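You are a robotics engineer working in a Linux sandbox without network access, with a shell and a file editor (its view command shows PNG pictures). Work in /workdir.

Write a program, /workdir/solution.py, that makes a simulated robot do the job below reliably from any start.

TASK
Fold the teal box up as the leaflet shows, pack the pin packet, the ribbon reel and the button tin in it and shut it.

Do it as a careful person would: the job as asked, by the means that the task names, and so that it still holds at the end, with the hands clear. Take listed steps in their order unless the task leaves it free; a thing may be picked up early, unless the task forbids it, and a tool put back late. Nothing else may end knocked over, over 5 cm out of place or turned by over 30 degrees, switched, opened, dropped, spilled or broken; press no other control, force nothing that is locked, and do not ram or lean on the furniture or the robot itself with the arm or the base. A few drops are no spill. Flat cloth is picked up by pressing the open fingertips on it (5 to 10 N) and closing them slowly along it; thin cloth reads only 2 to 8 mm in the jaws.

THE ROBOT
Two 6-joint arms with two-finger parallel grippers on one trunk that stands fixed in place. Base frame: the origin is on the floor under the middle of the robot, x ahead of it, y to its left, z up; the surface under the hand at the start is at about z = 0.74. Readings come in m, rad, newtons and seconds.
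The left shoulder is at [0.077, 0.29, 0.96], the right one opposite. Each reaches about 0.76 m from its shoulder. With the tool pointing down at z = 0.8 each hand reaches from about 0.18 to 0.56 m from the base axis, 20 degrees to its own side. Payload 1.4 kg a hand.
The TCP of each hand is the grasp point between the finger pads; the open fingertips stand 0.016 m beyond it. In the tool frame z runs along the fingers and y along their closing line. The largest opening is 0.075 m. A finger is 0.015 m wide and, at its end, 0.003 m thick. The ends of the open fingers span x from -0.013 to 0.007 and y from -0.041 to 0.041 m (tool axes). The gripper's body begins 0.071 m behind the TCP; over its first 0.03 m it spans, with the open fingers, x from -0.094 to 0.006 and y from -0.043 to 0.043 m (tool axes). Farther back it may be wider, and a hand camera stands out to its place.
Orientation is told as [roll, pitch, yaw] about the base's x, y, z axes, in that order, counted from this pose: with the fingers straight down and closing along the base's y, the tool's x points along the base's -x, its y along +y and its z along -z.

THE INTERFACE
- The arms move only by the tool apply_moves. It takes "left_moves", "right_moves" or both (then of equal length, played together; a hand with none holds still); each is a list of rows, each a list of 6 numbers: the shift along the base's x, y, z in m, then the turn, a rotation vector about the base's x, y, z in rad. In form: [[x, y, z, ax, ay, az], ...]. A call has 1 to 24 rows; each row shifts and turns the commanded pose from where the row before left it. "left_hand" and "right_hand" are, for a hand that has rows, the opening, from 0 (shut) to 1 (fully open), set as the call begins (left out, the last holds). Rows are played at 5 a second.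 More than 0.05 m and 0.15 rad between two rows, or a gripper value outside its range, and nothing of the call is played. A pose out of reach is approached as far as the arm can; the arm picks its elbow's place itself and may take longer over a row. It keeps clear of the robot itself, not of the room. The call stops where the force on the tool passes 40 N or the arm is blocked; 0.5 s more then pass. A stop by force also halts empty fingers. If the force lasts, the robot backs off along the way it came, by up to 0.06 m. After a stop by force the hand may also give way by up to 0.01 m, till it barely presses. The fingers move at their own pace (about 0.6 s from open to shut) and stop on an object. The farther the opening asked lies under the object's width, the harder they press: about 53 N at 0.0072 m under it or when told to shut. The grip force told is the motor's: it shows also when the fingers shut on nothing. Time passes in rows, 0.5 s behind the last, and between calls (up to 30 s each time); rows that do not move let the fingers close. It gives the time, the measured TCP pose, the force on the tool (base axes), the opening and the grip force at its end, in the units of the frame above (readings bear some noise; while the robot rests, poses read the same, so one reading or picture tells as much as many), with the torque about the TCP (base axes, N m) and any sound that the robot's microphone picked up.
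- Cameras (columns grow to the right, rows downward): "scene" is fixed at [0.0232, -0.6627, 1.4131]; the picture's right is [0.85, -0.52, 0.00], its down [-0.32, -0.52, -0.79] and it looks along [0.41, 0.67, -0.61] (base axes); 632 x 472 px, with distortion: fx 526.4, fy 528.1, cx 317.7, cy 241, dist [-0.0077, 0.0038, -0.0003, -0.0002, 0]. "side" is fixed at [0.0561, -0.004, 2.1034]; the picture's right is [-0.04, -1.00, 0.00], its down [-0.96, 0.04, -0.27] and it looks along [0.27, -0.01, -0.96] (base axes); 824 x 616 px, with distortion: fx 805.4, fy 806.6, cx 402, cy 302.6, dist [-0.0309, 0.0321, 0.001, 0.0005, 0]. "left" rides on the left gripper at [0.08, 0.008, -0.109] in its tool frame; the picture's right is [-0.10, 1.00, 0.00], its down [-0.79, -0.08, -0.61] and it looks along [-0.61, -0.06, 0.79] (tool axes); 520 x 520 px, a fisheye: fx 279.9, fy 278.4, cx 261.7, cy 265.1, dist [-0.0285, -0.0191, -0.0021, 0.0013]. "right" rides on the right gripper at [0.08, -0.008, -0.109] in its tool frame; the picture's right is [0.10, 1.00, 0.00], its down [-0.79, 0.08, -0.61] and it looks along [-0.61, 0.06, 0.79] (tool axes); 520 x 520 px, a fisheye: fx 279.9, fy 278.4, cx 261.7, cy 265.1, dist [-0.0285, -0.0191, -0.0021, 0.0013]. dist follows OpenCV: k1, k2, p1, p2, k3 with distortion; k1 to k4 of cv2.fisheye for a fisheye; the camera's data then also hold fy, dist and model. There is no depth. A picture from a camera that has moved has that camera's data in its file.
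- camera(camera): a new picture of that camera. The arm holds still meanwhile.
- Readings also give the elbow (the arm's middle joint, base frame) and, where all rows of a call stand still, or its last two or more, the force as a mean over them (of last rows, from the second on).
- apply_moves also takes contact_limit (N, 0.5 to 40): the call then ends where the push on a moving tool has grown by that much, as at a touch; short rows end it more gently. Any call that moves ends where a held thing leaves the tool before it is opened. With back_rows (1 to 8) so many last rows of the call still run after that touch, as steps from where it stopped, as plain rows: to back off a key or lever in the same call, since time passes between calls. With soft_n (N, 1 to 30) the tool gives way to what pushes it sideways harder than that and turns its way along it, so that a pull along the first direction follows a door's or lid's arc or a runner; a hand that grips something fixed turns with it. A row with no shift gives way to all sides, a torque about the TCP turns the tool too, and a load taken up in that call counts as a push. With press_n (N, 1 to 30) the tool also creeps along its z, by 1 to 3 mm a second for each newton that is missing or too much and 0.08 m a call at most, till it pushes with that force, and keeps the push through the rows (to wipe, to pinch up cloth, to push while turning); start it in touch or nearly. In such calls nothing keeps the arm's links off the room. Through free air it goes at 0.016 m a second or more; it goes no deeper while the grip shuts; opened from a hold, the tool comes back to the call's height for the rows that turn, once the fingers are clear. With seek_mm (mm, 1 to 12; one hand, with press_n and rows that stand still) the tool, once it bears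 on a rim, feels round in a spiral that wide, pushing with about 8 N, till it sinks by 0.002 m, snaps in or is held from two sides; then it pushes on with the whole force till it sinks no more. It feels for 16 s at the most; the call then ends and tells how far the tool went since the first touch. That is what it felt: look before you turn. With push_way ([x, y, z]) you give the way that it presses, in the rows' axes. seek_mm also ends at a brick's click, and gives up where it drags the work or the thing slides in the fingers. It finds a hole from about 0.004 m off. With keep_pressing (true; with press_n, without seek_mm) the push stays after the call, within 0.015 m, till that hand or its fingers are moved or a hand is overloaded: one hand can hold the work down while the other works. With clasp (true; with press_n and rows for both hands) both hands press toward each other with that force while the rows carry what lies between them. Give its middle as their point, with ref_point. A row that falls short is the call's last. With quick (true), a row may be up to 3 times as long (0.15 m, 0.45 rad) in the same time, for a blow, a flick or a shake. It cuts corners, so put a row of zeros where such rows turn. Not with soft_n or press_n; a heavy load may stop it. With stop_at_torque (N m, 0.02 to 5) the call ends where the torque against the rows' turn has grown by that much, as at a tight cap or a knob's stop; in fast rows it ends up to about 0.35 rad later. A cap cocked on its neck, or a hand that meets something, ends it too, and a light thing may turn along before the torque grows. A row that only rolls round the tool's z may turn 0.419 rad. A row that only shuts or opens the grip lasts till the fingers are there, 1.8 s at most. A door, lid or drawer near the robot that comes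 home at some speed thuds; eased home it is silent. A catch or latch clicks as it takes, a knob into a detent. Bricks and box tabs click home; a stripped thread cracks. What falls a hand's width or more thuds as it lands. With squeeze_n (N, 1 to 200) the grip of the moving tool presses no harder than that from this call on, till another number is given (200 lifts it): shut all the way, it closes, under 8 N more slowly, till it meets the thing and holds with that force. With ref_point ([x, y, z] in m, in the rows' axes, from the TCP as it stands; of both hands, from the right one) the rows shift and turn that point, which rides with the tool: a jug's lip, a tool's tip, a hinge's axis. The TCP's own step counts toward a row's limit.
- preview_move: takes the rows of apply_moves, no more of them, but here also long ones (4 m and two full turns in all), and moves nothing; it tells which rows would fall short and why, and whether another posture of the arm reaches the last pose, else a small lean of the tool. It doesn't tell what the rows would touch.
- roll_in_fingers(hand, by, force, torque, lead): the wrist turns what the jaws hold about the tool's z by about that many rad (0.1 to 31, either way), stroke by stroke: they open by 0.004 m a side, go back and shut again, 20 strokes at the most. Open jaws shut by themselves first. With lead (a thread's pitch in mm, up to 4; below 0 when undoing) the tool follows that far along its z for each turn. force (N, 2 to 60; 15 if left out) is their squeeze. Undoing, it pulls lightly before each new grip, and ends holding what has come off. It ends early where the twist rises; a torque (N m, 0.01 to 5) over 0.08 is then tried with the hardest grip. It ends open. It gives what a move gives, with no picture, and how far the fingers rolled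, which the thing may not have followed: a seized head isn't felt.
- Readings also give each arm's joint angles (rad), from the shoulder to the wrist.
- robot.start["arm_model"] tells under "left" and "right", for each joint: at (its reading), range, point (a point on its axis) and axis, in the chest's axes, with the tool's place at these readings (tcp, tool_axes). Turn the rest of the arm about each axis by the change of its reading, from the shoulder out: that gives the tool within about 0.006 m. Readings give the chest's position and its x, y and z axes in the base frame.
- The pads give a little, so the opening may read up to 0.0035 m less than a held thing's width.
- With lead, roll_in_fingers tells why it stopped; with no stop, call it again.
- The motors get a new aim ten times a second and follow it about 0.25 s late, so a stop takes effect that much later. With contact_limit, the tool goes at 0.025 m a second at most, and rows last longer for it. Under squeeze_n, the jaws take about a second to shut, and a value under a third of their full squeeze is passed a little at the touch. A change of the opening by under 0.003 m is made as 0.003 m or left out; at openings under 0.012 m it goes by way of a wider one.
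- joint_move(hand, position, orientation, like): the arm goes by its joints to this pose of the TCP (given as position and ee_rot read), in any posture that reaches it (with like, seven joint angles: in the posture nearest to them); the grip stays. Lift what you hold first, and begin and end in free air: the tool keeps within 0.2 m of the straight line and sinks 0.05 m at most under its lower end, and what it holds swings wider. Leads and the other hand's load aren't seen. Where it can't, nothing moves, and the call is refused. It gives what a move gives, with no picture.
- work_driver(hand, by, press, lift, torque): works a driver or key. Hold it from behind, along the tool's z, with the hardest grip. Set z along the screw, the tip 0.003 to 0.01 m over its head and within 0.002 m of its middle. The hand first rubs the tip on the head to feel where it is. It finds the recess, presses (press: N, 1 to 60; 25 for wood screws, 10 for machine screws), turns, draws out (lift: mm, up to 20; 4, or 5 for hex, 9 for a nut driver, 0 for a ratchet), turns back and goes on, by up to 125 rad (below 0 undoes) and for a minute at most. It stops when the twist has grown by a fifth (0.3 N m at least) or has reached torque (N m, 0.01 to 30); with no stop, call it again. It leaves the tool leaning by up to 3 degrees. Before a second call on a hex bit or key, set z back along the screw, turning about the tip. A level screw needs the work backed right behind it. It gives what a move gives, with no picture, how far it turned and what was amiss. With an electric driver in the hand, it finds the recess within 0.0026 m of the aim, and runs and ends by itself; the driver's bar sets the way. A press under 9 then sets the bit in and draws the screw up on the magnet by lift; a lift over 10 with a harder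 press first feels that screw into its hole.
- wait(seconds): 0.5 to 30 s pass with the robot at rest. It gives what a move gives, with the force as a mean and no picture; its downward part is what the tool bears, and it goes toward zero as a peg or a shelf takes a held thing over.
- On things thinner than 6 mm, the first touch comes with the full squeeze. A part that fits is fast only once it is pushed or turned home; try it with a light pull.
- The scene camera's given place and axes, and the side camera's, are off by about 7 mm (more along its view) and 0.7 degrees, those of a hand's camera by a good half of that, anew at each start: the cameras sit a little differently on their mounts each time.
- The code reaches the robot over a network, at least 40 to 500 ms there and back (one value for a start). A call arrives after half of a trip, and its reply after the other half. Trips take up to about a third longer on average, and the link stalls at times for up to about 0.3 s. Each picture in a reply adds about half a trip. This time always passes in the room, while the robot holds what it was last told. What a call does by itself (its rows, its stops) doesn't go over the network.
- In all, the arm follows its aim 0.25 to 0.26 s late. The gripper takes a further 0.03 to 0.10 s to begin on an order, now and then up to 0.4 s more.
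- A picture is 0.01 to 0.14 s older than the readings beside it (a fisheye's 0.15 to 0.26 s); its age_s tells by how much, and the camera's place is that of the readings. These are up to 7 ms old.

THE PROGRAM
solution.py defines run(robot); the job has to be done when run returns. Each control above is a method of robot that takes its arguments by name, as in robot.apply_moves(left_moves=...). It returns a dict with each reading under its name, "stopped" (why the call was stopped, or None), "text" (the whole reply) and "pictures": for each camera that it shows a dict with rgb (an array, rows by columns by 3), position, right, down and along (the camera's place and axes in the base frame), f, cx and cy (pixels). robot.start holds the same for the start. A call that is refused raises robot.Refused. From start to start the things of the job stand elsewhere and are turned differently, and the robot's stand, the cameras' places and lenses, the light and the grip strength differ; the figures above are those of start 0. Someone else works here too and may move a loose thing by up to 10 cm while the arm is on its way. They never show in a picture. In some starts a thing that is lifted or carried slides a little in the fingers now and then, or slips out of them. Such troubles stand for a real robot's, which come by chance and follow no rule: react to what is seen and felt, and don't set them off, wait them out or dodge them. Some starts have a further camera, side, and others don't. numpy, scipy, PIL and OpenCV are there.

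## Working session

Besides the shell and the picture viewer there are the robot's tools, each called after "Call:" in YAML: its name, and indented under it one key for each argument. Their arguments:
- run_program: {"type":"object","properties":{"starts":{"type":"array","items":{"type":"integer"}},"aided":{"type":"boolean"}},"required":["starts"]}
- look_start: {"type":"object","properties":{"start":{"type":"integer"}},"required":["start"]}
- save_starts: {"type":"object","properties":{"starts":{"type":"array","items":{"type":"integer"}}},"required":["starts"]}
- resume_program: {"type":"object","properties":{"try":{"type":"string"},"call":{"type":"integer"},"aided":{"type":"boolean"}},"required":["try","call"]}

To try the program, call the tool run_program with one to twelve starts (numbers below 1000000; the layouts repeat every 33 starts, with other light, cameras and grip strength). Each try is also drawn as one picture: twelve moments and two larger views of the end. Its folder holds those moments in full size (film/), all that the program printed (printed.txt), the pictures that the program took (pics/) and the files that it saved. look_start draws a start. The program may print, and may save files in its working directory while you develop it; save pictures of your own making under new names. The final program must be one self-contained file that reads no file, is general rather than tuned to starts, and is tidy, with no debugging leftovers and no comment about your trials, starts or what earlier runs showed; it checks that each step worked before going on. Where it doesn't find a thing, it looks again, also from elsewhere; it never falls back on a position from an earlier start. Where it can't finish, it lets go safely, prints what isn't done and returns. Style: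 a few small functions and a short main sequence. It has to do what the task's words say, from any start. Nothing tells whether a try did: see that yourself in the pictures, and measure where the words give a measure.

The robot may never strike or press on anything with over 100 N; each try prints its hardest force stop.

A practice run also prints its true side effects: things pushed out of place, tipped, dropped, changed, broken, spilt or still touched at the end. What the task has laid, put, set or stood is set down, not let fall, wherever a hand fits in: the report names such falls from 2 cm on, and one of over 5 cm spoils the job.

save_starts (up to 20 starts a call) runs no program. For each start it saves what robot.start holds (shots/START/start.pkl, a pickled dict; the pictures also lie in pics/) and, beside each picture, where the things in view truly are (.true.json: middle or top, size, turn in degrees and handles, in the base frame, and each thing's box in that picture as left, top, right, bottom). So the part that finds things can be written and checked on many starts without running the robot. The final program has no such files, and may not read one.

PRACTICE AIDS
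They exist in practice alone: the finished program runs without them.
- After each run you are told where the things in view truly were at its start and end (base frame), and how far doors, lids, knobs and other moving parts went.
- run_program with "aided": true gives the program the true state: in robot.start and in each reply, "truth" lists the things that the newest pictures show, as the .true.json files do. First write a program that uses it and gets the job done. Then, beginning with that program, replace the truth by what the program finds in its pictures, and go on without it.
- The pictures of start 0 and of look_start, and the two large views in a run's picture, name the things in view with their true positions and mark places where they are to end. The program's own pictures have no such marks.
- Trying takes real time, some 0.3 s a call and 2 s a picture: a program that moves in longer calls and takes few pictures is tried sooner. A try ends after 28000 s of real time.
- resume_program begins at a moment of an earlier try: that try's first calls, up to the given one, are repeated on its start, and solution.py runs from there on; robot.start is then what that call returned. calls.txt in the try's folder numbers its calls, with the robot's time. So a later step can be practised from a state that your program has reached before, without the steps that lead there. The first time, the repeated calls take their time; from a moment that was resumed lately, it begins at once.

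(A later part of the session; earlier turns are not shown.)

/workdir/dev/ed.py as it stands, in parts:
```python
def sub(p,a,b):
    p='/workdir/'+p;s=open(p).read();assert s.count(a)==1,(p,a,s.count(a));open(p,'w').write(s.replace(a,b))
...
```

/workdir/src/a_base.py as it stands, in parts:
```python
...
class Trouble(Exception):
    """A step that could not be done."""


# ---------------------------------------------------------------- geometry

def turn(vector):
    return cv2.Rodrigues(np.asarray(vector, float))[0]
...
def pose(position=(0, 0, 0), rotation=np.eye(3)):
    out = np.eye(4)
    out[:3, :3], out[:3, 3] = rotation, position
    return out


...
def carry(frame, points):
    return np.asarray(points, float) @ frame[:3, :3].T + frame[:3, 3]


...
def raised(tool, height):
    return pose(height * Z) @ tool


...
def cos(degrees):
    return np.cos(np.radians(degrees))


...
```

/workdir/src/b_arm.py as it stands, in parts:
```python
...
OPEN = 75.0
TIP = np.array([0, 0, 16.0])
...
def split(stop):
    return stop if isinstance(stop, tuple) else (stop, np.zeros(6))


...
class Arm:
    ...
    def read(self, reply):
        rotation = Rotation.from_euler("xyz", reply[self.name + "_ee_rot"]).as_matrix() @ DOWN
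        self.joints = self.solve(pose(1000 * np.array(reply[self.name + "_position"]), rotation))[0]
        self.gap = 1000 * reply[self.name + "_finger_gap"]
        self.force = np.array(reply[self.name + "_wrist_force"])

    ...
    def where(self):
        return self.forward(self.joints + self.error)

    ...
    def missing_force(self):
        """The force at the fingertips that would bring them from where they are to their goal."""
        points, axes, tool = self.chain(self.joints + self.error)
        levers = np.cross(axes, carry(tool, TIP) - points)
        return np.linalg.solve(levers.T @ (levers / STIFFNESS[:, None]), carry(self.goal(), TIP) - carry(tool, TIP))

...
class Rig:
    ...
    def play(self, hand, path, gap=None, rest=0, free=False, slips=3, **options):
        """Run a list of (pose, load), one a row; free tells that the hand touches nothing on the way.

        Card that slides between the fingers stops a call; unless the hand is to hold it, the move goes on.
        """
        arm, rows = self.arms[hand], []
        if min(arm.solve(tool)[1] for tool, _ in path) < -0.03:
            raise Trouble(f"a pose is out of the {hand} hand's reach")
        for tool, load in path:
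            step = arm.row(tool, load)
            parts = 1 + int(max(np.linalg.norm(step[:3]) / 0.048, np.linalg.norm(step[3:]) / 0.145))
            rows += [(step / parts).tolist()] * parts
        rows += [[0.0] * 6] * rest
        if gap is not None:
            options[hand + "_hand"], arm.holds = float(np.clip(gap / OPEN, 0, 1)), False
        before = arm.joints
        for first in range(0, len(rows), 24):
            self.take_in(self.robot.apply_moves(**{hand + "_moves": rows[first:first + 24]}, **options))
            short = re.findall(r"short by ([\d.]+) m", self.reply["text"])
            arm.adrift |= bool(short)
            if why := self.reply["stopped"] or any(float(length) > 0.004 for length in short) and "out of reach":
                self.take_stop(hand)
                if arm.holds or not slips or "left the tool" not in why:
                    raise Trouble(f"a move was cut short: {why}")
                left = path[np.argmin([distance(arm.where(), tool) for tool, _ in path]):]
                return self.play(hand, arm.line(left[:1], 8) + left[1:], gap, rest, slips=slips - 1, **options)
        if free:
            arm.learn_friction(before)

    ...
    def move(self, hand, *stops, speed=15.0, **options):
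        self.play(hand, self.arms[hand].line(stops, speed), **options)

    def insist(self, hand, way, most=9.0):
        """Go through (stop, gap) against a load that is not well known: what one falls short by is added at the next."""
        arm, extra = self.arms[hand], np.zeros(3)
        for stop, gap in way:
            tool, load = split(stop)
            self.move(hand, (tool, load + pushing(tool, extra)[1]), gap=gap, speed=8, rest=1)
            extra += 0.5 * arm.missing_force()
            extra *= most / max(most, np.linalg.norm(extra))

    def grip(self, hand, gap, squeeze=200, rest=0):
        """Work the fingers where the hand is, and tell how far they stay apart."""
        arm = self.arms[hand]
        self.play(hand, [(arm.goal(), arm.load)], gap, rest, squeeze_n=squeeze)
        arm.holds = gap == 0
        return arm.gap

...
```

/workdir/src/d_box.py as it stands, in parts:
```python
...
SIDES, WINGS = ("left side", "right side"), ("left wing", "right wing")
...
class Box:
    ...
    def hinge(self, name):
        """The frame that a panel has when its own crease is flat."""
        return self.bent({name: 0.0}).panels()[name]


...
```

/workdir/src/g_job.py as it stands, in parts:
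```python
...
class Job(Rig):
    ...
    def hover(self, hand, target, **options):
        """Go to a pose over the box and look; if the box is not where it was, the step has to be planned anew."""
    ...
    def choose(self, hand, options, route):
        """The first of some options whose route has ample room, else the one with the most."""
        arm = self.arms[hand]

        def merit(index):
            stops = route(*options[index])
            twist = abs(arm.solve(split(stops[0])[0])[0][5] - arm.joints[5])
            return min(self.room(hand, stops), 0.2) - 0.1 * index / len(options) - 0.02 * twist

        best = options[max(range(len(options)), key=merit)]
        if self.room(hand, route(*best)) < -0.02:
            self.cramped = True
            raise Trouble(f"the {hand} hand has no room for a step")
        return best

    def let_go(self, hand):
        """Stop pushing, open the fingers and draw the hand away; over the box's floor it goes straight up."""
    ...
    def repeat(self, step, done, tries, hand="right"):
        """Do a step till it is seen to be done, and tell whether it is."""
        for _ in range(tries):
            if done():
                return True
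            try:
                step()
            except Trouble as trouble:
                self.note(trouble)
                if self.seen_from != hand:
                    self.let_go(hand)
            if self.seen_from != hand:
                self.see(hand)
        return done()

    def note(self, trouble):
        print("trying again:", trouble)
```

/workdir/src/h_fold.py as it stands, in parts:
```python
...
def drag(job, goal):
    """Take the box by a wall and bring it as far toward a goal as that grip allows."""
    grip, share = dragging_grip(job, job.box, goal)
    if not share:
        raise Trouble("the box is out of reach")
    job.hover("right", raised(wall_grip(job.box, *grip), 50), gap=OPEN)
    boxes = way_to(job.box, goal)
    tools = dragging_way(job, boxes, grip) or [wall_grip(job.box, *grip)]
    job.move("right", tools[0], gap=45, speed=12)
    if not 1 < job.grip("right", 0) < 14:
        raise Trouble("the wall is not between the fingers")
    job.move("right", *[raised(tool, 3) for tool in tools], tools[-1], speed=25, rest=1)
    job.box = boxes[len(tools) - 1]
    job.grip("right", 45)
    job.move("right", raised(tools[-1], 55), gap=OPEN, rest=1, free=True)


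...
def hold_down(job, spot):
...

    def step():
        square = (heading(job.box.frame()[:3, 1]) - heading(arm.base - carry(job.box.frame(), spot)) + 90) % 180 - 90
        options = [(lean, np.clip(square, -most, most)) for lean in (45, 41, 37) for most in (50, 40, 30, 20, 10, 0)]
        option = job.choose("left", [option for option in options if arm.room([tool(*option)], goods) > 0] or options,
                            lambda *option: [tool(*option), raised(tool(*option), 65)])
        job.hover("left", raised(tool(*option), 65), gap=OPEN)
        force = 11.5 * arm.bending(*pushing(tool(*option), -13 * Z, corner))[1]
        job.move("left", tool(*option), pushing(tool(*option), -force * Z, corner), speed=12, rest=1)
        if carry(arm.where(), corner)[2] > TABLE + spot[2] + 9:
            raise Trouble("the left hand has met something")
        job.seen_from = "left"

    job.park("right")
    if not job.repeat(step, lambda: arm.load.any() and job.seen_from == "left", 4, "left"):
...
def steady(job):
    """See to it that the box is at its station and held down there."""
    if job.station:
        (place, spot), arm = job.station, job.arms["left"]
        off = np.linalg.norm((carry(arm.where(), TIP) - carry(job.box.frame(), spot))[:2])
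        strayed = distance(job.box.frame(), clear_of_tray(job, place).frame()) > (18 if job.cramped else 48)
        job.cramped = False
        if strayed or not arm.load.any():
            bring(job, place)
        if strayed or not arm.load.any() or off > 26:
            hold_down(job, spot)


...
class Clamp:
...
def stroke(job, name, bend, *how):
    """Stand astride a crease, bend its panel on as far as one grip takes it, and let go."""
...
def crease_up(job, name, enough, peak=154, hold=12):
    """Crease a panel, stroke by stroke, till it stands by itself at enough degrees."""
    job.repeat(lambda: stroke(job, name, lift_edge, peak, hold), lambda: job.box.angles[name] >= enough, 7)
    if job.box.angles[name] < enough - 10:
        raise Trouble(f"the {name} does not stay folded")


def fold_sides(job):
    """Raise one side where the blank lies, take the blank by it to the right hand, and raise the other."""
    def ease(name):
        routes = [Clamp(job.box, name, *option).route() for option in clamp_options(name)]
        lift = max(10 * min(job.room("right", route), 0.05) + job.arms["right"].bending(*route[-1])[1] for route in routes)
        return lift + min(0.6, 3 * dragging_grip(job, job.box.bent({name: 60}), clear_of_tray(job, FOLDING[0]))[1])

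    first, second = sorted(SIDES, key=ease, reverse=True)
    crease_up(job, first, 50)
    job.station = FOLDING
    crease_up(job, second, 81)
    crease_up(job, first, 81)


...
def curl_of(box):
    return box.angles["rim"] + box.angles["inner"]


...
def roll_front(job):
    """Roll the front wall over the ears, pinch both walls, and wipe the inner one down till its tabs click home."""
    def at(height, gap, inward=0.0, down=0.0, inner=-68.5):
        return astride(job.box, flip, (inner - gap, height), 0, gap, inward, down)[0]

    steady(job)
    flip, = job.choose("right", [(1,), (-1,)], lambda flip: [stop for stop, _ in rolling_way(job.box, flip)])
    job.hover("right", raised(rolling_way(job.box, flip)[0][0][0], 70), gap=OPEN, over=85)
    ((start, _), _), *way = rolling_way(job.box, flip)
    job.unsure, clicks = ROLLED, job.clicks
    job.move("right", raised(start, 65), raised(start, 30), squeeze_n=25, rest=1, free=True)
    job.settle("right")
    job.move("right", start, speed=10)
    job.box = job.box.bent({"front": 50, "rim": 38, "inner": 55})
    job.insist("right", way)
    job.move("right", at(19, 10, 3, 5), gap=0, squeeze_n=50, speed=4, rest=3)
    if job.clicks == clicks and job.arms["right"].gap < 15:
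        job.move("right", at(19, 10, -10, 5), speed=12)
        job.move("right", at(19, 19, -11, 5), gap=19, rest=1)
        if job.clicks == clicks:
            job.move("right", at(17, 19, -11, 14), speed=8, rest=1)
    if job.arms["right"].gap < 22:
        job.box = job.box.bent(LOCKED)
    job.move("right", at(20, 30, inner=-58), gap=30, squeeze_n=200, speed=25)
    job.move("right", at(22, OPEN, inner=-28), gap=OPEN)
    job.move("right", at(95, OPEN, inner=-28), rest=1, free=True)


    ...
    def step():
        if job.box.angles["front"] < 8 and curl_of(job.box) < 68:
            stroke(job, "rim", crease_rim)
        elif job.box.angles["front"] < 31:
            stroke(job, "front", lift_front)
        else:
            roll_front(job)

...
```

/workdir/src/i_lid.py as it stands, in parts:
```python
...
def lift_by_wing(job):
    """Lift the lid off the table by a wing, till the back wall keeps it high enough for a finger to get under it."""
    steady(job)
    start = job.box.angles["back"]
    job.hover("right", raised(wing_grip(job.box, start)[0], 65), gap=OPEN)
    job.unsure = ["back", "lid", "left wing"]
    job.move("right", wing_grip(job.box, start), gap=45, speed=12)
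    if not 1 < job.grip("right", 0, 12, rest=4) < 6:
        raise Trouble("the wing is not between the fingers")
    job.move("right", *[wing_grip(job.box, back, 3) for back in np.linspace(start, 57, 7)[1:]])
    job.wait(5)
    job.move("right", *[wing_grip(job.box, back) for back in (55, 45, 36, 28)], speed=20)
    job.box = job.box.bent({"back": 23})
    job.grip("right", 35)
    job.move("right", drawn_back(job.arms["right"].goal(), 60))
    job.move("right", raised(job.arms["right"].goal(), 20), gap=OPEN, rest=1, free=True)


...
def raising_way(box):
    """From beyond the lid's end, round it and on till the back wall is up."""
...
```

```bash
cd /workdir; cat dev/stub.py dev/harness.py dev/ed.py dev/lib.py; cat dev/ls.sh dev/lg.sh dev/lf.sh dev/lp.sh
```

```text
import sys;sys.path.insert(0,'/workdir/dev')
from harness import *
def run(robot):
    go(begin(robot),survey,fold_sides,fold_ears,fold_front,fold_lid,pack,shut)
from lib import *
import lib,time,traceback
T0=[0]
def log(*a):
    with open('log.txt','a') as f: print(*a,file=f)
def tr(job):
    pl,a,_=truth(job.reply);return f'{pl[:3] if pl is not None else "-"} {fmt(a)}'
class Spy2(Spy):
    def __getattr__(s,k):
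        f=getattr(s.r,k)
        def g(**a):
            out=f(**a);s.n+=1;s.last=out
            for l in out['text'].split('\n'):
                if k!='camera' and not re.match(r'(t|left_[\w ]+|right_[\w ]+|chest \w+|truth|taken): ',l) and 'joints allow' not in l:
                    key=re.sub(r'[-\d.]+','',l)
                    if key not in s.seen or 'heard' in l or 'short' in l: log(f'[{s.n}]',l[:200])
                    s.seen.add(key)
            return out
        return g
_look,_play=Job.look,Rig.play
def look_(job,hand,*a,**k):
    before=(job.box,list(job.unsure),job.bias.copy(),job.doubt.copy());ok=_look(job,hand,*a,**k);arm=job.arms[hand];pl,an,_=truth(job.robot.last)
    d='-' if pl is None else (job.box.place-pl[:3]+180)%360-180
    bad=' '.join(f'{SH[n]}{job.box.angles[n]:.0f}/{an[n]:.0f}' for n in an if abs(an[n]-job.box.angles[n])>3.5)
    log(f'L{job.robot.n} t{job.reply["t"]:.0f} {hand[0]} s{job.score:.2f} {job.box.place.round()} d{d} {fmt(job.box.angles)}',('| '+bad) if bad else '')
    pickle.dump((hand,before,arm.joints,arm.mount,arm.error,job.box,pl,an),open(f'look{job.robot.n}.pkl','wb'))
    stage(job,f'job{job.robot.n}',False)
    return ok
def play_(job,hand,path,*a,**k):
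    try: _play(job,hand,path,*a,**k)
    finally:
        arm=job.arms[hand];B=inverse(job.box.frame());fr=sys._getframe(1)
        while fr.f_code.co_name in('move','grip','play_','roll_up'): fr=fr.f_back
        if fr.f_code.co_name not in('travel','settle'): log(f'  m{job.robot.n} {fr.f_code.co_name} {hand[0]} tip{carry(B@arm.where(),TIP).round()} off{(carry(B@arm.where(),TIP)-carry(B@arm.goal(),TIP)).round()} g{arm.gap:.0f} f{(B[:3,:3]@arm.force).round()} {tr(job)}')
import sys
Job.look=look_;Rig.play=play_;Job.note=lambda job,t:log('  TROUBLE',t)
def stage(job,tag,say=True):
    pickle.dump(({a:b for a,b in job.__dict__.items() if a not in('robot','reply','picture')},job.robot.n),open(f'{tag}.pkl','wb'))
    if say: log(f'mark {tag}: call {job.robot.n} t{job.reply["t"]:.0f}')
def begin(robot,run=None,tag=None,s='*'):
    job=Job(Spy2(robot))
    if run:
        d,job.robot.n=pickle.load(open(sorted(glob.glob(f'/workdir/runs/{run:03d}_start{s}/{tag}.pkl'))[0],'rb'));job.__dict__.update(d);job.seen_from=None;job.unsure=d.get('unsure',())
        if 'goods' in d:
            for k,v in job.__dict__.pop('goods').items(): job.found(k,v)
    for a in job.arms.values(): a.__dict__.setdefault("holds",False);a.__dict__.setdefault("cargo",np.zeros((0,3)))
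    job.__dict__.setdefault("station",None);job.__dict__.setdefault("cramped",False)
    if job.tray is None and job.goods: job.tray=np.array([p[:2,3] for p in job.goods.values()])
    job.clicks=0;lib.RIGS.append(job);return job
def patch(job,run,s,n):
    "state at an old run's look, from the stage before it"
    hand,before,q,mount,err,box,pl,an=pickle.load(open(f'/workdir/runs/{run:03d}_start{s}/look{n}.pkl','rb'))
    job.box,job.bias,job.doubt=box,before[2],before[3];arm=job.arms[hand];arm.error=err;job.take_in(job.robot.start);arm.begin_at(arm.joints);job.robot.n=n;job.realign(hand);job.unsure=ROLLED;job.see(hand);return job
def go(job,*steps):
    try:
        for f in steps: f(job);stage(job,f.__name__)
    except Exception as e:
        log('FAILED',traceback.format_exc() if not isinstance(e,Trouble) else e);print('FAILED',repr(e))
    print(f't{job.reply["t"]:.0f}',fmt(job.box.angles))
def sub(p,a,b):
    p='/workdir/'+p;s=open(p).read();assert s.count(a)==1,(p,a,s.count(a));open(p,'w').write(s.replace(a,b))
def span(p,a,b,new):
    p='/workdir/'+p;s=open(p).read();i=s.index(a);j=s.index(b,i) if b else len(s);open(p,'w').write(s[:i]+new+s[j:])
A,B,C,D,E,F,G,H,I=['src/'+n for n in 'a_base.py b_arm.py c_cam.py d_box.py e_see.py f_goods.py g_job.py h_fold.py i_lid.py'.split()]
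import glob,os
exec(compile(''.join(open(f).read() for f in sorted(glob.glob('/workdir/src/[a-x]_*.py'))),'lib','exec'))
import json,pickle
np.set_printoptions(precision=1,suppress=True,linewidth=220)
POSE={s:np.array([1000*p[0],1000*p[1],np.degrees(p[2])]) for s,p in pickle.load(open('/workdir/dev/pose.pkl','rb')).items()}
def load(f):
    c=json.load(open(f.replace('.png','.json')));c['rgb']=cv2.imread(f)[...,::-1];return c
def start(s): return pickle.load(open(f'/workdir/shots/{s}/start.pkl','rb'))
def overlay(box,view,camera,k=2):
    im=cv2.resize(view.rgb[...,::-1],None,fx=k,fy=k,interpolation=cv2.INTER_CUBIC)
    _,_,px,n=box_edges(box,view,camera);cl=teal_ends(view,px,n,1.5)[1]
    for p,c in zip(px,cl): cv2.circle(im,tuple(int(round((v+.5)*k-.5)) for v in p),1,(0,0,255) if c else (0,255,255),-1)
    return im
NAMES={'inner wall':'inner','wall top':'rim','front wall':'front','back wall':'back','left lid wing':'left wing','right lid wing':'right wing','lid flap':'flap'}
def truth(reply):
    T=reply.get('truth') or []
    T=T['things'] if isinstance(T,dict) else T
    a={};pl=None;oth={}
    for t in T:
        n=t['name']
        if n=='teal box': pl=np.array([1000*t['centre'][0],1000*t['centre'][1],t['yaw'],1000*t['centre'][2],t['tilt']])
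        elif 'now' in t: n=n[9:];a[NAMES.get(n,n)]=t['now'];oth[NAMES.get(n,n)]=t
        else: oth[n]=t
    return pl,a,oth
SH={'front':'F','rim':'Rim','inner':'In','back':'B','lid':'Lid','flap':'Fl','left side':'LS','right side':'RS','left front ear':'LF','right front ear':'RF','left back ear':'LB','right back ear':'RB','left wing':'LW','right wing':'RW'}
def fmt(a): return ' '.join(f'{SH[n]}{a[n]:.0f}' for n in HINGES if n in a and abs(a[n])>1.5)
def tell(rig,tag,h=None,F=None):
    pl,a,_=truth(rig.reply);s=f'{tag}: t{rig.reply["t"]:.0f} {pl} {fmt(a)}'
    if h:
        arm=rig.arms[h];F=np.eye(4) if F is None else F
        s+=f' | tip {carry(inverse(F)@arm.where(),[0,0,16])} f {F[:3,:3].T@arm.force} gap {arm.gap:.1f}'
    print(s)
def hand(F,point,z,y,at=(0,0,16)):
    z=unit(z);y=unit(np.asarray(y,float)-z*(z@y));R=np.c_[np.cross(y,z),y,z]
    return F@pose(np.asarray(point,float)-R@at,R)
def calib(rig,h,box,hinges={}):
    arm=rig.arms[h];v=View(rig.picture(h));q=arm.joints+arm.error
    b,x,n,d=fit_box(box,v,lambda x:arm.forward(q+x)@arm.mount,[0.04]*6 if not arm.error.any() else [0.008]*6,[0.01]*3,hinges)
    w=arm.where();arm.error=arm.error+x;print('calib',h,n,1000*arm.error,carry(arm.where(),[0,0,16])-carry(w,[0,0,16]))
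    return b
def save(rig,name='state.pkl',**k):
    pickle.dump((rig.arms,k),open(name,'wb'))
def tbox(rig,box,guess={},place=None):
    pl,a,_=truth(rig.reply);return Box(pl[:3] if pl is not None else box.place if place is None else place,{**box.angles,**guess,**a})
RIGS=[]
def look(rig,h): rig.picture(h)
def best(arm,f):
    "flip with the easier wrist"
    c=[]
    for sg in (1,-1):
        q,m=arm.solve(f(sg),np.r_[arm.joints[:3],0,0,0] if 0 else arm.joints);c.append((m>1,abs(q[5]),sg))
    return min(c)[2]
def pinch(P,p,psi,sg):
    a=np.array([np.sin(np.radians(psi)),np.cos(np.radians(psi)),0])
    return hand(P,[p[0],p[1],0],-a,Z*sg)
import re
class Spy:
    "numbers the calls, prints odd replies"
    def __init__(s,robot,n=0): s.r=robot;s.n=n;s.start=robot.start;s.Refused=robot.Refused;s.seen=set()
    def __getattr__(s,k):
        f=getattr(s.r,k)
        def g(**a):
            out=f(**a);s.n+=1;s.last=out
            for l in out['text'].split('\n'):
                if not re.match(r'(t|left_[\w ]+|right_[\w ]+|chest \w+|truth|taken): ',l) and k!='camera':
                    key=re.sub(r'[-\d.]+','',l)
                    if 'joints allow' in l: continue
                    if key not in s.seen or 'short' in l or 'measured' in l: print(f'[{s.n}]',l[:330])
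                    s.seen.add(key)
            return out
        return g
def mark(rig,tag,**k):
    n=rig.robot.n;d={a:b for a,b in rig.__dict__.items() if a not in('robot','reply')}
    pickle.dump((d,k,n),open(f'{tag}.pkl','wb'));print(f'mark {tag}: call {n}')
def again(robot,run,tag):
    d,k,n=pickle.load(open(sorted(glob.glob(f'/workdir/runs/{run:03d}_*/{tag}.pkl'))[0],'rb'))
    rig=Rig.__new__(Rig);rig.__dict__.update(d);rig.robot=Spy(robot,n);RIGS.append(rig);return rig,k

def zof(rig,n):
    t=truth(rig.reply)[2].get(n);return None if t is None else round(1000*t['centre'][2]-741.5,1)
#!/bin/bash
# ls.sh RUN START [from look no.]: one-line story of a run
grep -a '^L\|TROUB\|^mark\|FAILED\|heard' /workdir/runs/$1_start$2/log.txt | python3 -c "
import sys,re
last={};out=[];frm=int(sys.argv[1])
for l in sys.stdin:
    m=re.match(r'L(\d+) t\d+ (.) s([\d.]+) \[(.*?)\] d(\[.*?\]|-)([^|]*)(\|.*)?',l)
    if m:
        a=dict(re.findall(r'([A-Za-z]+)(-?\d+)',m[6]));ch=' '.join(k+v for k,v in a.items() if abs(int(v)-int(last.get(k,0)))>2);last=a;n=int(m[1])
        pl=[float(v) for v in m[4].split()];mv='' if 'pl0' in dir() and max(abs(x-y) for x,y in zip(pl,pl0))<14 else '@%d,%d,%d'%tuple(pl)
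        if mv: pl0=pl
        if n>=frm: out.append(f\"{n}{m[2] if m[2]=='l' else ''}{' s'+m[3] if float(m[3])<.75 else ''}{mv} {ch} {(m[7] or '').strip()}\".strip())
    elif 'n' not in dir() or n>=frm: out.append('<'+l.strip().replace('TROUBLE ','').replace('a move was cut short: ','')[:(400 if 'FAILED' in l else 46)]+'>')
print('; '.join(out))
" ${3:-0}
#!/bin/bash
# lg.sh RUN START [grep pattern]
cut -c1-${W:-190} /workdir/runs/$1_start$2/log.txt | grep -a "${3:-.}" | sed 's/\. /  /g; s/\.\]/]/g; s/\[ */[/g; s/  */ /g; s/ \]/]/g'
#!/bin/bash
# lf.sh RUN START FROM TO: compact log of the front's steps
W=200 /workdir/dev/lg.sh $1 $2 | awk -v a=$3 -v b=$4 '{n=$1; gsub(/[^0-9]/,"",n); if (n=="") n=m; m=n; if (n+0>=a && n+0<=b) print}' | grep -av "${5:-zzz}" | sed 's/LS[0-9]* //; s/RS[0-9]* //; s/LB[0-9]* *//; s/RB[0-9]* *//; s/LF\(8[89]\|9[0-5]\) //; s/RF\(8[89]\|9[0-5]\) *//; s/\(f\[[^]]*\]\) \[[0-9]* \(-[0-9]*\) -[0-9]*\]/\1 \2/; s/ r tip/ /; s/ off/ /' | cut -c1-130
#!/bin/bash
# lp.sh RUN START FROM TO: compact log of the late steps
W=260 /workdir/dev/lg.sh $1 $2 | awk -v a=$3 -v b=$4 '{n=$1; gsub(/[^0-9]/,"",n); if (n=="") n=m; m=n; if (n+0>=a && n+0<=b) print}' | grep -av "${5:-zzz}" | sed -E 's/ (F|Rim|In|LS|RS|LF|RF|LB|RB)-?[0-9]+(\/[0-9]+)?//g; s/ [LR]W(8[6-9]|9[0-9])\b(\/[0-9]+)?//g; s/ tip/ /; s/ off/ /' | cut -c1-${C:-135}
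```

```bash
cd /workdir; ls runs | tail -32 | tr '\n' ' '; echo; for d in runs/08[1-4]_start*; do echo -n "$(basename $d): "; python3 - $d <<'E'
import sys,re
L=open(sys.argv[1]+'/log.txt',errors='ignore').read().split('\n');out=[];last=None
for l in L:
    if 'lift_front' in l: last='lf'
    if 'erect_rim' in l: last='er'
    if 'roll_front' in l and last!='rf': out.append('ROLL');last='rf'
    m=re.match(r'L(\d+) .*?\] d(?:\[.*?\]|-)([^|]*)(\|.*)?',l)
    if m and last in('lf','er'):
        a=dict(re.findall(r'([A-Za-z]+)(-?\d+)',m[2]));t=re.search(r' F(-?\d+)/(-?\d+)',m[3] or '')
        out.append(f"{last}{a.get('F',0)}{'/'+t[2] if t else ''}");last=None
print(' '.join(out))
E
done
```

```text
078_start30 078_start4 078_start9 079_start12 079_start15 079_start19 079_start2 079_start25 079_start30 079_start4 079_start7 080_start36 080_start48 080_start52 080_start63 081_start19 082_start19 083_start19 084_start101 084_start106 084_start108 084_start111 084_start114 084_start115 084_start118 084_start120 084_start124 084_start126 084_start129 084_start99 085_start19 086_start19 
081_start19: 
082_start19: 
083_start19: 
084_start101: er3 lf22 lf33 ROLL
084_start106: er0 lf30/13 lf23 lf36 ROLL
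084_start108: er2 lf27/12 lf33/21 ROLL lf54 ROLL
084_start111: er2 lf18 lf26 lf41 ROLL
084_start114: er0 lf18 lf31 ROLL
084_start115: er-3 lf19 lf35 ROLL
084_start118: 
084_start120: er2 lf20 lf42 ROLL
084_start124: er2 lf21 lf32 ROLL
084_start126: er0 lf17 lf32 ROLL
084_start129: er17/0 lf21 lf30 lf42 ROLL
084_start99: er0 lf24/13 lf25 lf42 ROLL
```

```bash
cd /workdir/dev; cat > /tmp/e1.py <<'E'
from ed import *
# 1. no room
sub(A,'''    """A step that could not be done."""
''','''    """A step that could not be done."""


class NoRoom(Trouble):
    """A step that an arm cannot do where the box now is."""
''')
sub(B,'''raise Trouble(f"a pose is out of the {hand} hand's reach")''','''raise NoRoom(f"a pose is out of the {hand} hand's reach")''')
sub(B,'''                if arm.holds or not slips or "left the tool" not in why:
                    raise Trouble(f"a move was cut short: {why}")
''','''                if arm.holds or not slips or "left the tool" not in why:
                    raise (NoRoom if short else Trouble)(f"a move was cut short: {why}")
''')
sub(G,'''            self.cramped = True
            raise Trouble(f"the {hand} hand has no room for a step")''','''            raise NoRoom(f"the {hand} hand has no room for a step")''')
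sub(G,'''                self.note(trouble)
                if self.seen_from != hand:
                    self.let_go(hand)''','''                self.note(trouble)
                self.cramped |= isinstance(trouble, NoRoom)
                if self.seen_from != hand:
                    self.let_go(hand)''')
sub(I,'''    steady(job)
    job.hover("right", raised(raising_way(job.box)[0], 45), gap=OPEN, over=130)
''','''    steady(job)
    job.choose("right", [()], lambda: raising_way(job.box))
    job.hover("right", raised(raising_way(job.box)[0], 45), gap=OPEN, over=130)
''')
# 2. drag
sub(H,'''    job.move("right", tools[0], gap=45, speed=12)
    if not 1 < job.grip("right", 0) < 14:''','''    out = 14 + 43 * cos(job.box.angles[grip[0]])      # how far beyond its crease a finger gets past the wall
    aside = pose(max(0, out - OPEN / 2) * job.box.hinge(grip[0])[:3, 1]) @ tools[0]
    job.move("right", raised(aside, 40), aside, gap=max(45, 2 * out), speed=12)
    job.move("right", tools[0], gap=0, squeeze_n=200, speed=3)
    if not 1 < job.grip("right", 0) < 14:''')
sub(H,'''    first, second = sorted(SIDES, key=ease, reverse=True)
    crease_up(job, first, 50)
''','''    first, second = sorted(SIDES, key=ease, reverse=True)
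    job.station = None
    crease_up(job, first, 55)
''')
E
python3 /tmp/e1.py; grep -a "short by" /workdir/runs/084_start114/log.txt | head -5; grep -ah "short by" /workdir/runs/08*/log.txt /workdir/runs/079*/log.txt | sed 's/^\[[0-9]*\] //; s/[0-9.]\+/N/g' | sort | uniq -c | sort -rn | head; grep -ah "TROUBLE" /workdir/runs/084*/log.txt | sed 's/[0-9.]\+/N/g' | sort | uniq -c | sort -rn
```

```text
[306] right hand out of reach, approached as far as the arm can: row 1 (row 1: the arm can't take that pose from this posture; short by 0.0 m and 0.052 rad)
[485] right hand out of reach, approached as far as the arm can: row 3 (row 3: the arm would meet the robot's body; short by 0.005 m and 0.0 rad)
[491] right hand out of reach, approached as far as the arm can: row 2 (row 2: the arm would meet the robot's body; short by 0.005 m and 0.0 rad)
[497] right hand out of reach, approached as far as the arm can: row 2 (row 2: the arm would meet the robot's body; short by 0.007 m and 0.0 rad)
      8 left hand out of reach, approached as far as the arm can: row N (row N: the arm can't take that pose from this posture; short by N m and N rad)
      3 right hand out of reach, approached as far as the arm can: row N (row N: the arm would meet the robot's body; short by N m and N rad)
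      3 right hand out of reach, approached as far as the arm can: row N (row N: the arm can't take that pose from this posture; short by N m and N rad)
      1 right hand out of reach, approached as far as the arm can: row N (row N: the arm would meet the other arm; short by N m and N rad)
      1 left hand out of reach, approached as far as the arm can: row N (row N: the arm would meet the robot's body; short by N m and N rad)
     41   TROUBLE the box is out of reach
      7   TROUBLE the outer finger has missed the edge
      7   TROUBLE the box could not be brought into reach
      4   TROUBLE a move was cut short: out of reach
      2   TROUBLE the box has moved
      2   TROUBLE a pose is out of the right hand's reach
      2   TROUBLE a move was cut short: stopped in row N (right hand): the force on the tool passed its limit at N N (the readings are from after the stop); the commanded pose is now the measured one
      1   TROUBLE the wall is not between the fingers
      1   TROUBLE the box is not where the hand can fill it
      1   TROUBLE a move was cut short: stopped in row N (left hand): the held thing left the tool; the commanded pose is now the measured one
      1   TROUBLE a move was cut short: stopped in row N (left hand): the force on the tool passed its limit at N N (the readings are from after the stop); the commanded pose is now the measured one
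      1   TROUBLE a move was cut short: stopped in row N (left hand): the arm was blocked (hand on something outside); the commanded pose is now the measured oneTraceback (most recent call last):
  File "/tmp/e1.py", line 1, in <module>
    from ed import *
ModuleNotFoundError: No module named 'ed'
```

```bash
cd /workdir; for d in runs/084_start*; do echo -n "$(basename $d): "; s=${d##*start}; dev/ls.sh 084 $s | cut -c1-260; done
```

```text
084_start101: 7@417,-316,-157; 10; 13l; 15l; <mark survey: call 16 t32>; 19; 29 RS20; 40 RS39; 48 RS60; 54@379,-350,-18; 59l RS58; 63; 73 LS22; 83 LS34; 91 LS56; 102 LS85; 105; 117 RS86; <mark fold_sides: call 117 t248>; 120; 130@399,-353,-16 RB78; 132 RS81; 142 LB90; 147; 
084_start106: 7@492,-204,-112; 11; 15l; 19l; <mark survey: call 21 t44>; 27; 38 RS20; 48 RS41; 57 RS61; 63@375,-350,-19; 70l; 74; 86 LS22; 97 LS34; 105 LS60; 118 LS89 LF-9 LB-8; 122; 134 RS86; <mark fold_sides: call 134 t293>; 136; 146 RB87; 150 RS82; 160 LB91; 163; 173 RF9
084_start108: 5@430,-217,-96; 9; 12l@435,-239,-101; 15l; <mark survey: call 16 t30>; 21; 33 LS23; 44 LS43; 53 LS64; 59@371,-389,-23; 67l; 72; 85 RS15; 96@347,-393,-29 RS22; 107 s0.67 RS36 | RS36/32; 116@329,-382,-33 RS60; 127 RS85 | RS85/81; 133; 145 LS88 LB-12 | LF0/-13; <
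084_start111: 7@447,-171,-170; 10; 14l; 18l; <mark survey: call 20 t40>; 24; 34 RS20; 44 RS39; 52 RS62; 55; 62@383,-348,-19; 70l; 74; 84 LS22; 94 LS35; 103 LS58; 114 LS85; 117; 130 RS86; <mark fold_sides: call 130 t291>; 133 LS84; 143 RS82 RB85; 147; 157 LB89; 159 RS84; 169
084_start114: 7@418,-244,-113; 10; 13l; 16l; <mark survey: call 18 t38>; 21; 31 RS19; 42 RS34; 50 RS61; 56@358,-409,-30; 65l; 69; 79 LS19; 89 LS28; 97 LS59; 109 LS84; 112; 124 RS83; <mark fold_sides: call 124 t264>; 127; 137 RB87; 140; 150 LB90; 152 RS82; 162 RF91; 164; 174
084_start115: 8@432,-265,-166; 10; 14l; 17l; <mark survey: call 19 t38>; 23; 33 RS19; 43 RS34; 51 RS60; 53; 60@371,-376,-22; 66l; 70; 80 LS19; 91 LS33; 99 LS60; 110 LS87 LF-9 LB-8; 113; 126 LS84 RS84; <mark fold_sides: call 126 t279>; 129; 139 RS80 RB85; 141; 151 LB91; 154;
084_start118: 5@337,-124,-188; 10; 13l; 16l; <mark survey: call 17 t35>; 23 s0.73; 35 s0.73 LS16; 45 s0.70 LS30; 53 s0.73 LS50 | LS50/47; 56; <the wall is not between the fingers>; 62 LS35; <the box is out of reach>; <the box is out of reach>; <the box is out of reach>; <th
084_start120: 7@387,-246,-111; 10; 13l; 16l; <mark survey: call 19 t38>; 23; 36 LS24; 47 LS38; 56 LS63; 62@370,-409,-29; 70l; 74; 86 RS12; 97 RS19; 108@355,-410,-32 RS28; 117 RS45; 125 RS61; 136 RS84; 141; 153 LS88 LF-12 LB-12; <mark fold_sides: call 153 t329>; 158 RS83; 16
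084_start124: 8@495,-258,-170; 11; 16l; 18l; <mark survey: call 19 t35>; 22; 32 RS22; 42 RS36; 50 RS64; 54; 61@378,-350,-18; 69l; 74; 84 LS22; 94 LS35; 102 LS58; 113 LS88 LB-11 | LF0/-12; 117 LF-15; 130 RS86; <mark fold_sides: call 130 t274>; 132; 142 RB81; 147; 157 LB90; 1
084_start126: 7@443,-178,-179; 9; 13l; 16l; <mark survey: call 17 t40>; 20; 30 RS21; 40 s0.74 RS36; 48 RS64; 51; 58@379,-349,-17; 64l; 68; 78 LS20; 89 LS34; 97 LS60; 109 LS85; 112; 124 RS85; <mark fold_sides: call 124 t324>; 128; 138 RB85; 140 RS81; 150 LB91; 152; 162 RF92;
084_start129: 7@413,-28,-119; 9; 12l; 14l; 18l; 21l; <mark survey: call 25 t48>; 29; 39 RS20; 49 RS33; 57 RS51; 61; 68@368,-345,-20; 76l; 80; 90 LS20; 100 LS32; 108 LS50; 116 LS61; 127 LS87 LF-9 LB-8; 133; 143 RS65; 155 RS84; <mark fold_sides: call 155 t314>; 158; 168@382,-
084_start99: 6@394,-147,-110; 8; 12l; 14l; <mark survey: call 17 t37>; 21; 32 RS20; 42 RS42 | RS42/38; 51 RS61; 57@378,-349,-17; 64l; 68; 78 LS22; 89 LS40; 97 LS58; 108 LS85; 112; 123 RS85; <mark fold_sides: call 123 t265>; 126 LS84; 136@392,-355,-17 RB85; 139; 149 LB91; 1
```

```bash
cd /workdir/dev; sed -i 's/job.move("right", tools\[0\], gap=0, squeeze_n=200, speed=3)/job.move("right", tools[0], gap=45, speed=4)/' /tmp/e1.py; PYTHONPATH=. python3 /tmp/e1.py; cat > /tmp/e2.py <<'E'
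from ed import *
# 3. front
sub(H,'''    def step():
        if job.box.angles["front"] < 8 and curl_of(job.box) < 68:
            stroke(job, "rim", crease_rim)
        elif job.box.angles["front"] < 31:
            stroke(job, "front", lift_front)
        else:
            roll_front(job)

''','''    def step():
        nonlocal lifts
        if job.box.angles["front"] < 8 and curl_of(job.box) < 68:
            stroke(job, "rim", crease_rim)
        elif job.box.angles["front"] < (37 if lifts < 3 else 29):
            stroke(job, "front", lift_front)
            lifts += 1
        else:
            lifts = min(lifts, 2)
            roll_front(job)

    lifts = 0
''')
sub(B,'''    def insist(self, hand, way, most=9.0):
        """Go through (stop, gap) against a load that is not well known: what one falls short by is added at the next."""''',
'''    def insist(self, hand, way, most, slack):
        """Go through (stop, gap) against a load that is not well known: what one falls short by is added at the next."""''')
sub(B,'''            extra += 0.5 * arm.missing_force()
''','''            if (carry(arm.where(), TIP) - carry(tool, TIP))[2] > slack:
                raise Trouble("a finger has come down on something")
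            extra += 0.5 * arm.missing_force()
''')
sub(H,'job.insist("right", way)','job.insist("right", way, most=9, slack=9)')
sub(H,'or off > 26:','or off > 16:')
E
PYTHONPATH=. python3 /tmp/e2.py; cd ..; for s in 101 108 111 129 99 124; do echo == $s; W=200 dev/lg.sh 084 $s insist | sed -E 's/.*tip(\[[^]]*\]) off(\[[^]]*\]).*/\2/' | tr '\n' ' '; echo; done; cat dev/off.py; python3 dev/off.py 084 101 111 129 99 124 120 2>&1 | cut -c1-400
```

```text
== 101
[-2 -2 -3] [-1 -12 -1] [-1 -11 4] [-0 1 4] [-2 -1 -6] [-0 -1 -8] [0 -0 -4] [1 1 1] [3 -1 -0] [2 0 4] [2 0 -1] [2 0 0] [1 -3 -7] [0 -1 -4] [1 1 -2] [0 2 0] 
== 108
[0 -5 -4] [-0 -9 -1] [2 -17 3] [1 -9 10] [1 4 12] [1 3 12] [2 4 12] [2 3 11] [2 5 10] [2 5 13] [2 5 18] [2 5 21] [-2 2 -2] [-2 2 -3] [-1 2 -2] [-1 1 -2] [1 -1 -2] [1 0 -0] [0 4 -0] [-2 3 2] [-1 0 2] [-1 2 -2] [-1 2 -0] [-1 3 3] [-3 1 -4] [-3 1 -5] [-3 1 -2] [-3 -0 -2] [-2 1 8] [3 1 2] [1 3 -2] [2 5 13] [2 1 9] [2 -1 5] [2 -1 5] [1 -5 -1] 
== 111
[1 -7 -1] [0 -7 1] [1 -4 1] [0 1 1] [-2 -0 -5] [-1 0 -4] [-1 1 -3] [-1 1 0] [1 1 -1] [1 0 2] [0 -0 -1] [0 0 2] [-1 -5 -5] [1 -2 -4] [2 -1 -3] [1 3 1] 
== 129
[2 -7 1] [1 -8 1] [1 -5 -0] [0 1 -0] [-1 -0 -6] [-2 0 -5] [-1 1 -1] [-1 2 1] [-1 1 -3] [-0 -0 -2] [-0 1 1] [-1 1 2] [-0 -2 -3] [-0 -1 -2] [0 0 -2] [0 0 -1] [-1 -2 -1] [0 -1 -2] [0 -0 0] [1 1 1] [0 -2 -2] [1 -1 1] [1 -0 3] [2 -7 -3] [2 -2 -7] [2 0 -6] [1 1 -3] 
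== 99
[-0 -6 -0] [-1 -5 -0] [-1 -2 -1] [-1 1 -0] [-2 -0 -4] [-2 1 -2] [-1 2 -1] [-0 2 1] [1 1 -1] [1 0 3] [1 1 -0] [1 1 1] [-1 -6 -5] [-0 -2 -5] [1 -2 -4] [2 2 -1] 
== 124
[-1 -4 -3] [-0 -13 -2] [-1 -11 4] [-0 1 5] [-2 -1 -3] [-0 1 -6] [-0 3 -4] [0 4 1] [1 2 -3] [1 2 -3] [1 2 -1] [0 2 -1] [-2 37 31] [-1 38 25] [1 32 18] [0 33 16] 
from lib import *
import sys
for s in sys.argv[2:]:
    out=[];last=None
    for f in sorted(glob.glob(f'/workdir/runs/{sys.argv[1]}_start{s}/job*.pkl'),key=lambda f:int(re.findall(r'job(\d+)',f)[0])):
        d,n=pickle.load(open(f,'rb'));arm=d['arms']['left']
        if d['station'] and arm.load.any():
            v=(carry(inverse(d['box'].frame()),carry(arm.where(),TIP))-d['station'][1]).round()[:2]
            if last is None or np.abs(v-last).max()>4: out.append(f'{n}:{v[0]:.0f},{v[1]:.0f}');last=v
    print(s,' '.join(out))
101 63:-5,-8 302:4,1
111 74:-3,-6 103:0,-11 289:2,-6 330:1,0 524:6,3
129 80:-5,-5 168:-2,-11 377:2,1 599:8,4
99 68:-3,-6 277:-3,0 530:6,3
124 74:-7,-8 132:-2,-9 142:7,-9 173:9,-4 230:7,-9 317:-0,1 589:9,7
120 74:-2,1 136:-7,3 168:0,2 307:-1,17 350:2,2 455:-3,2 508:-5,7 611:3,3
```

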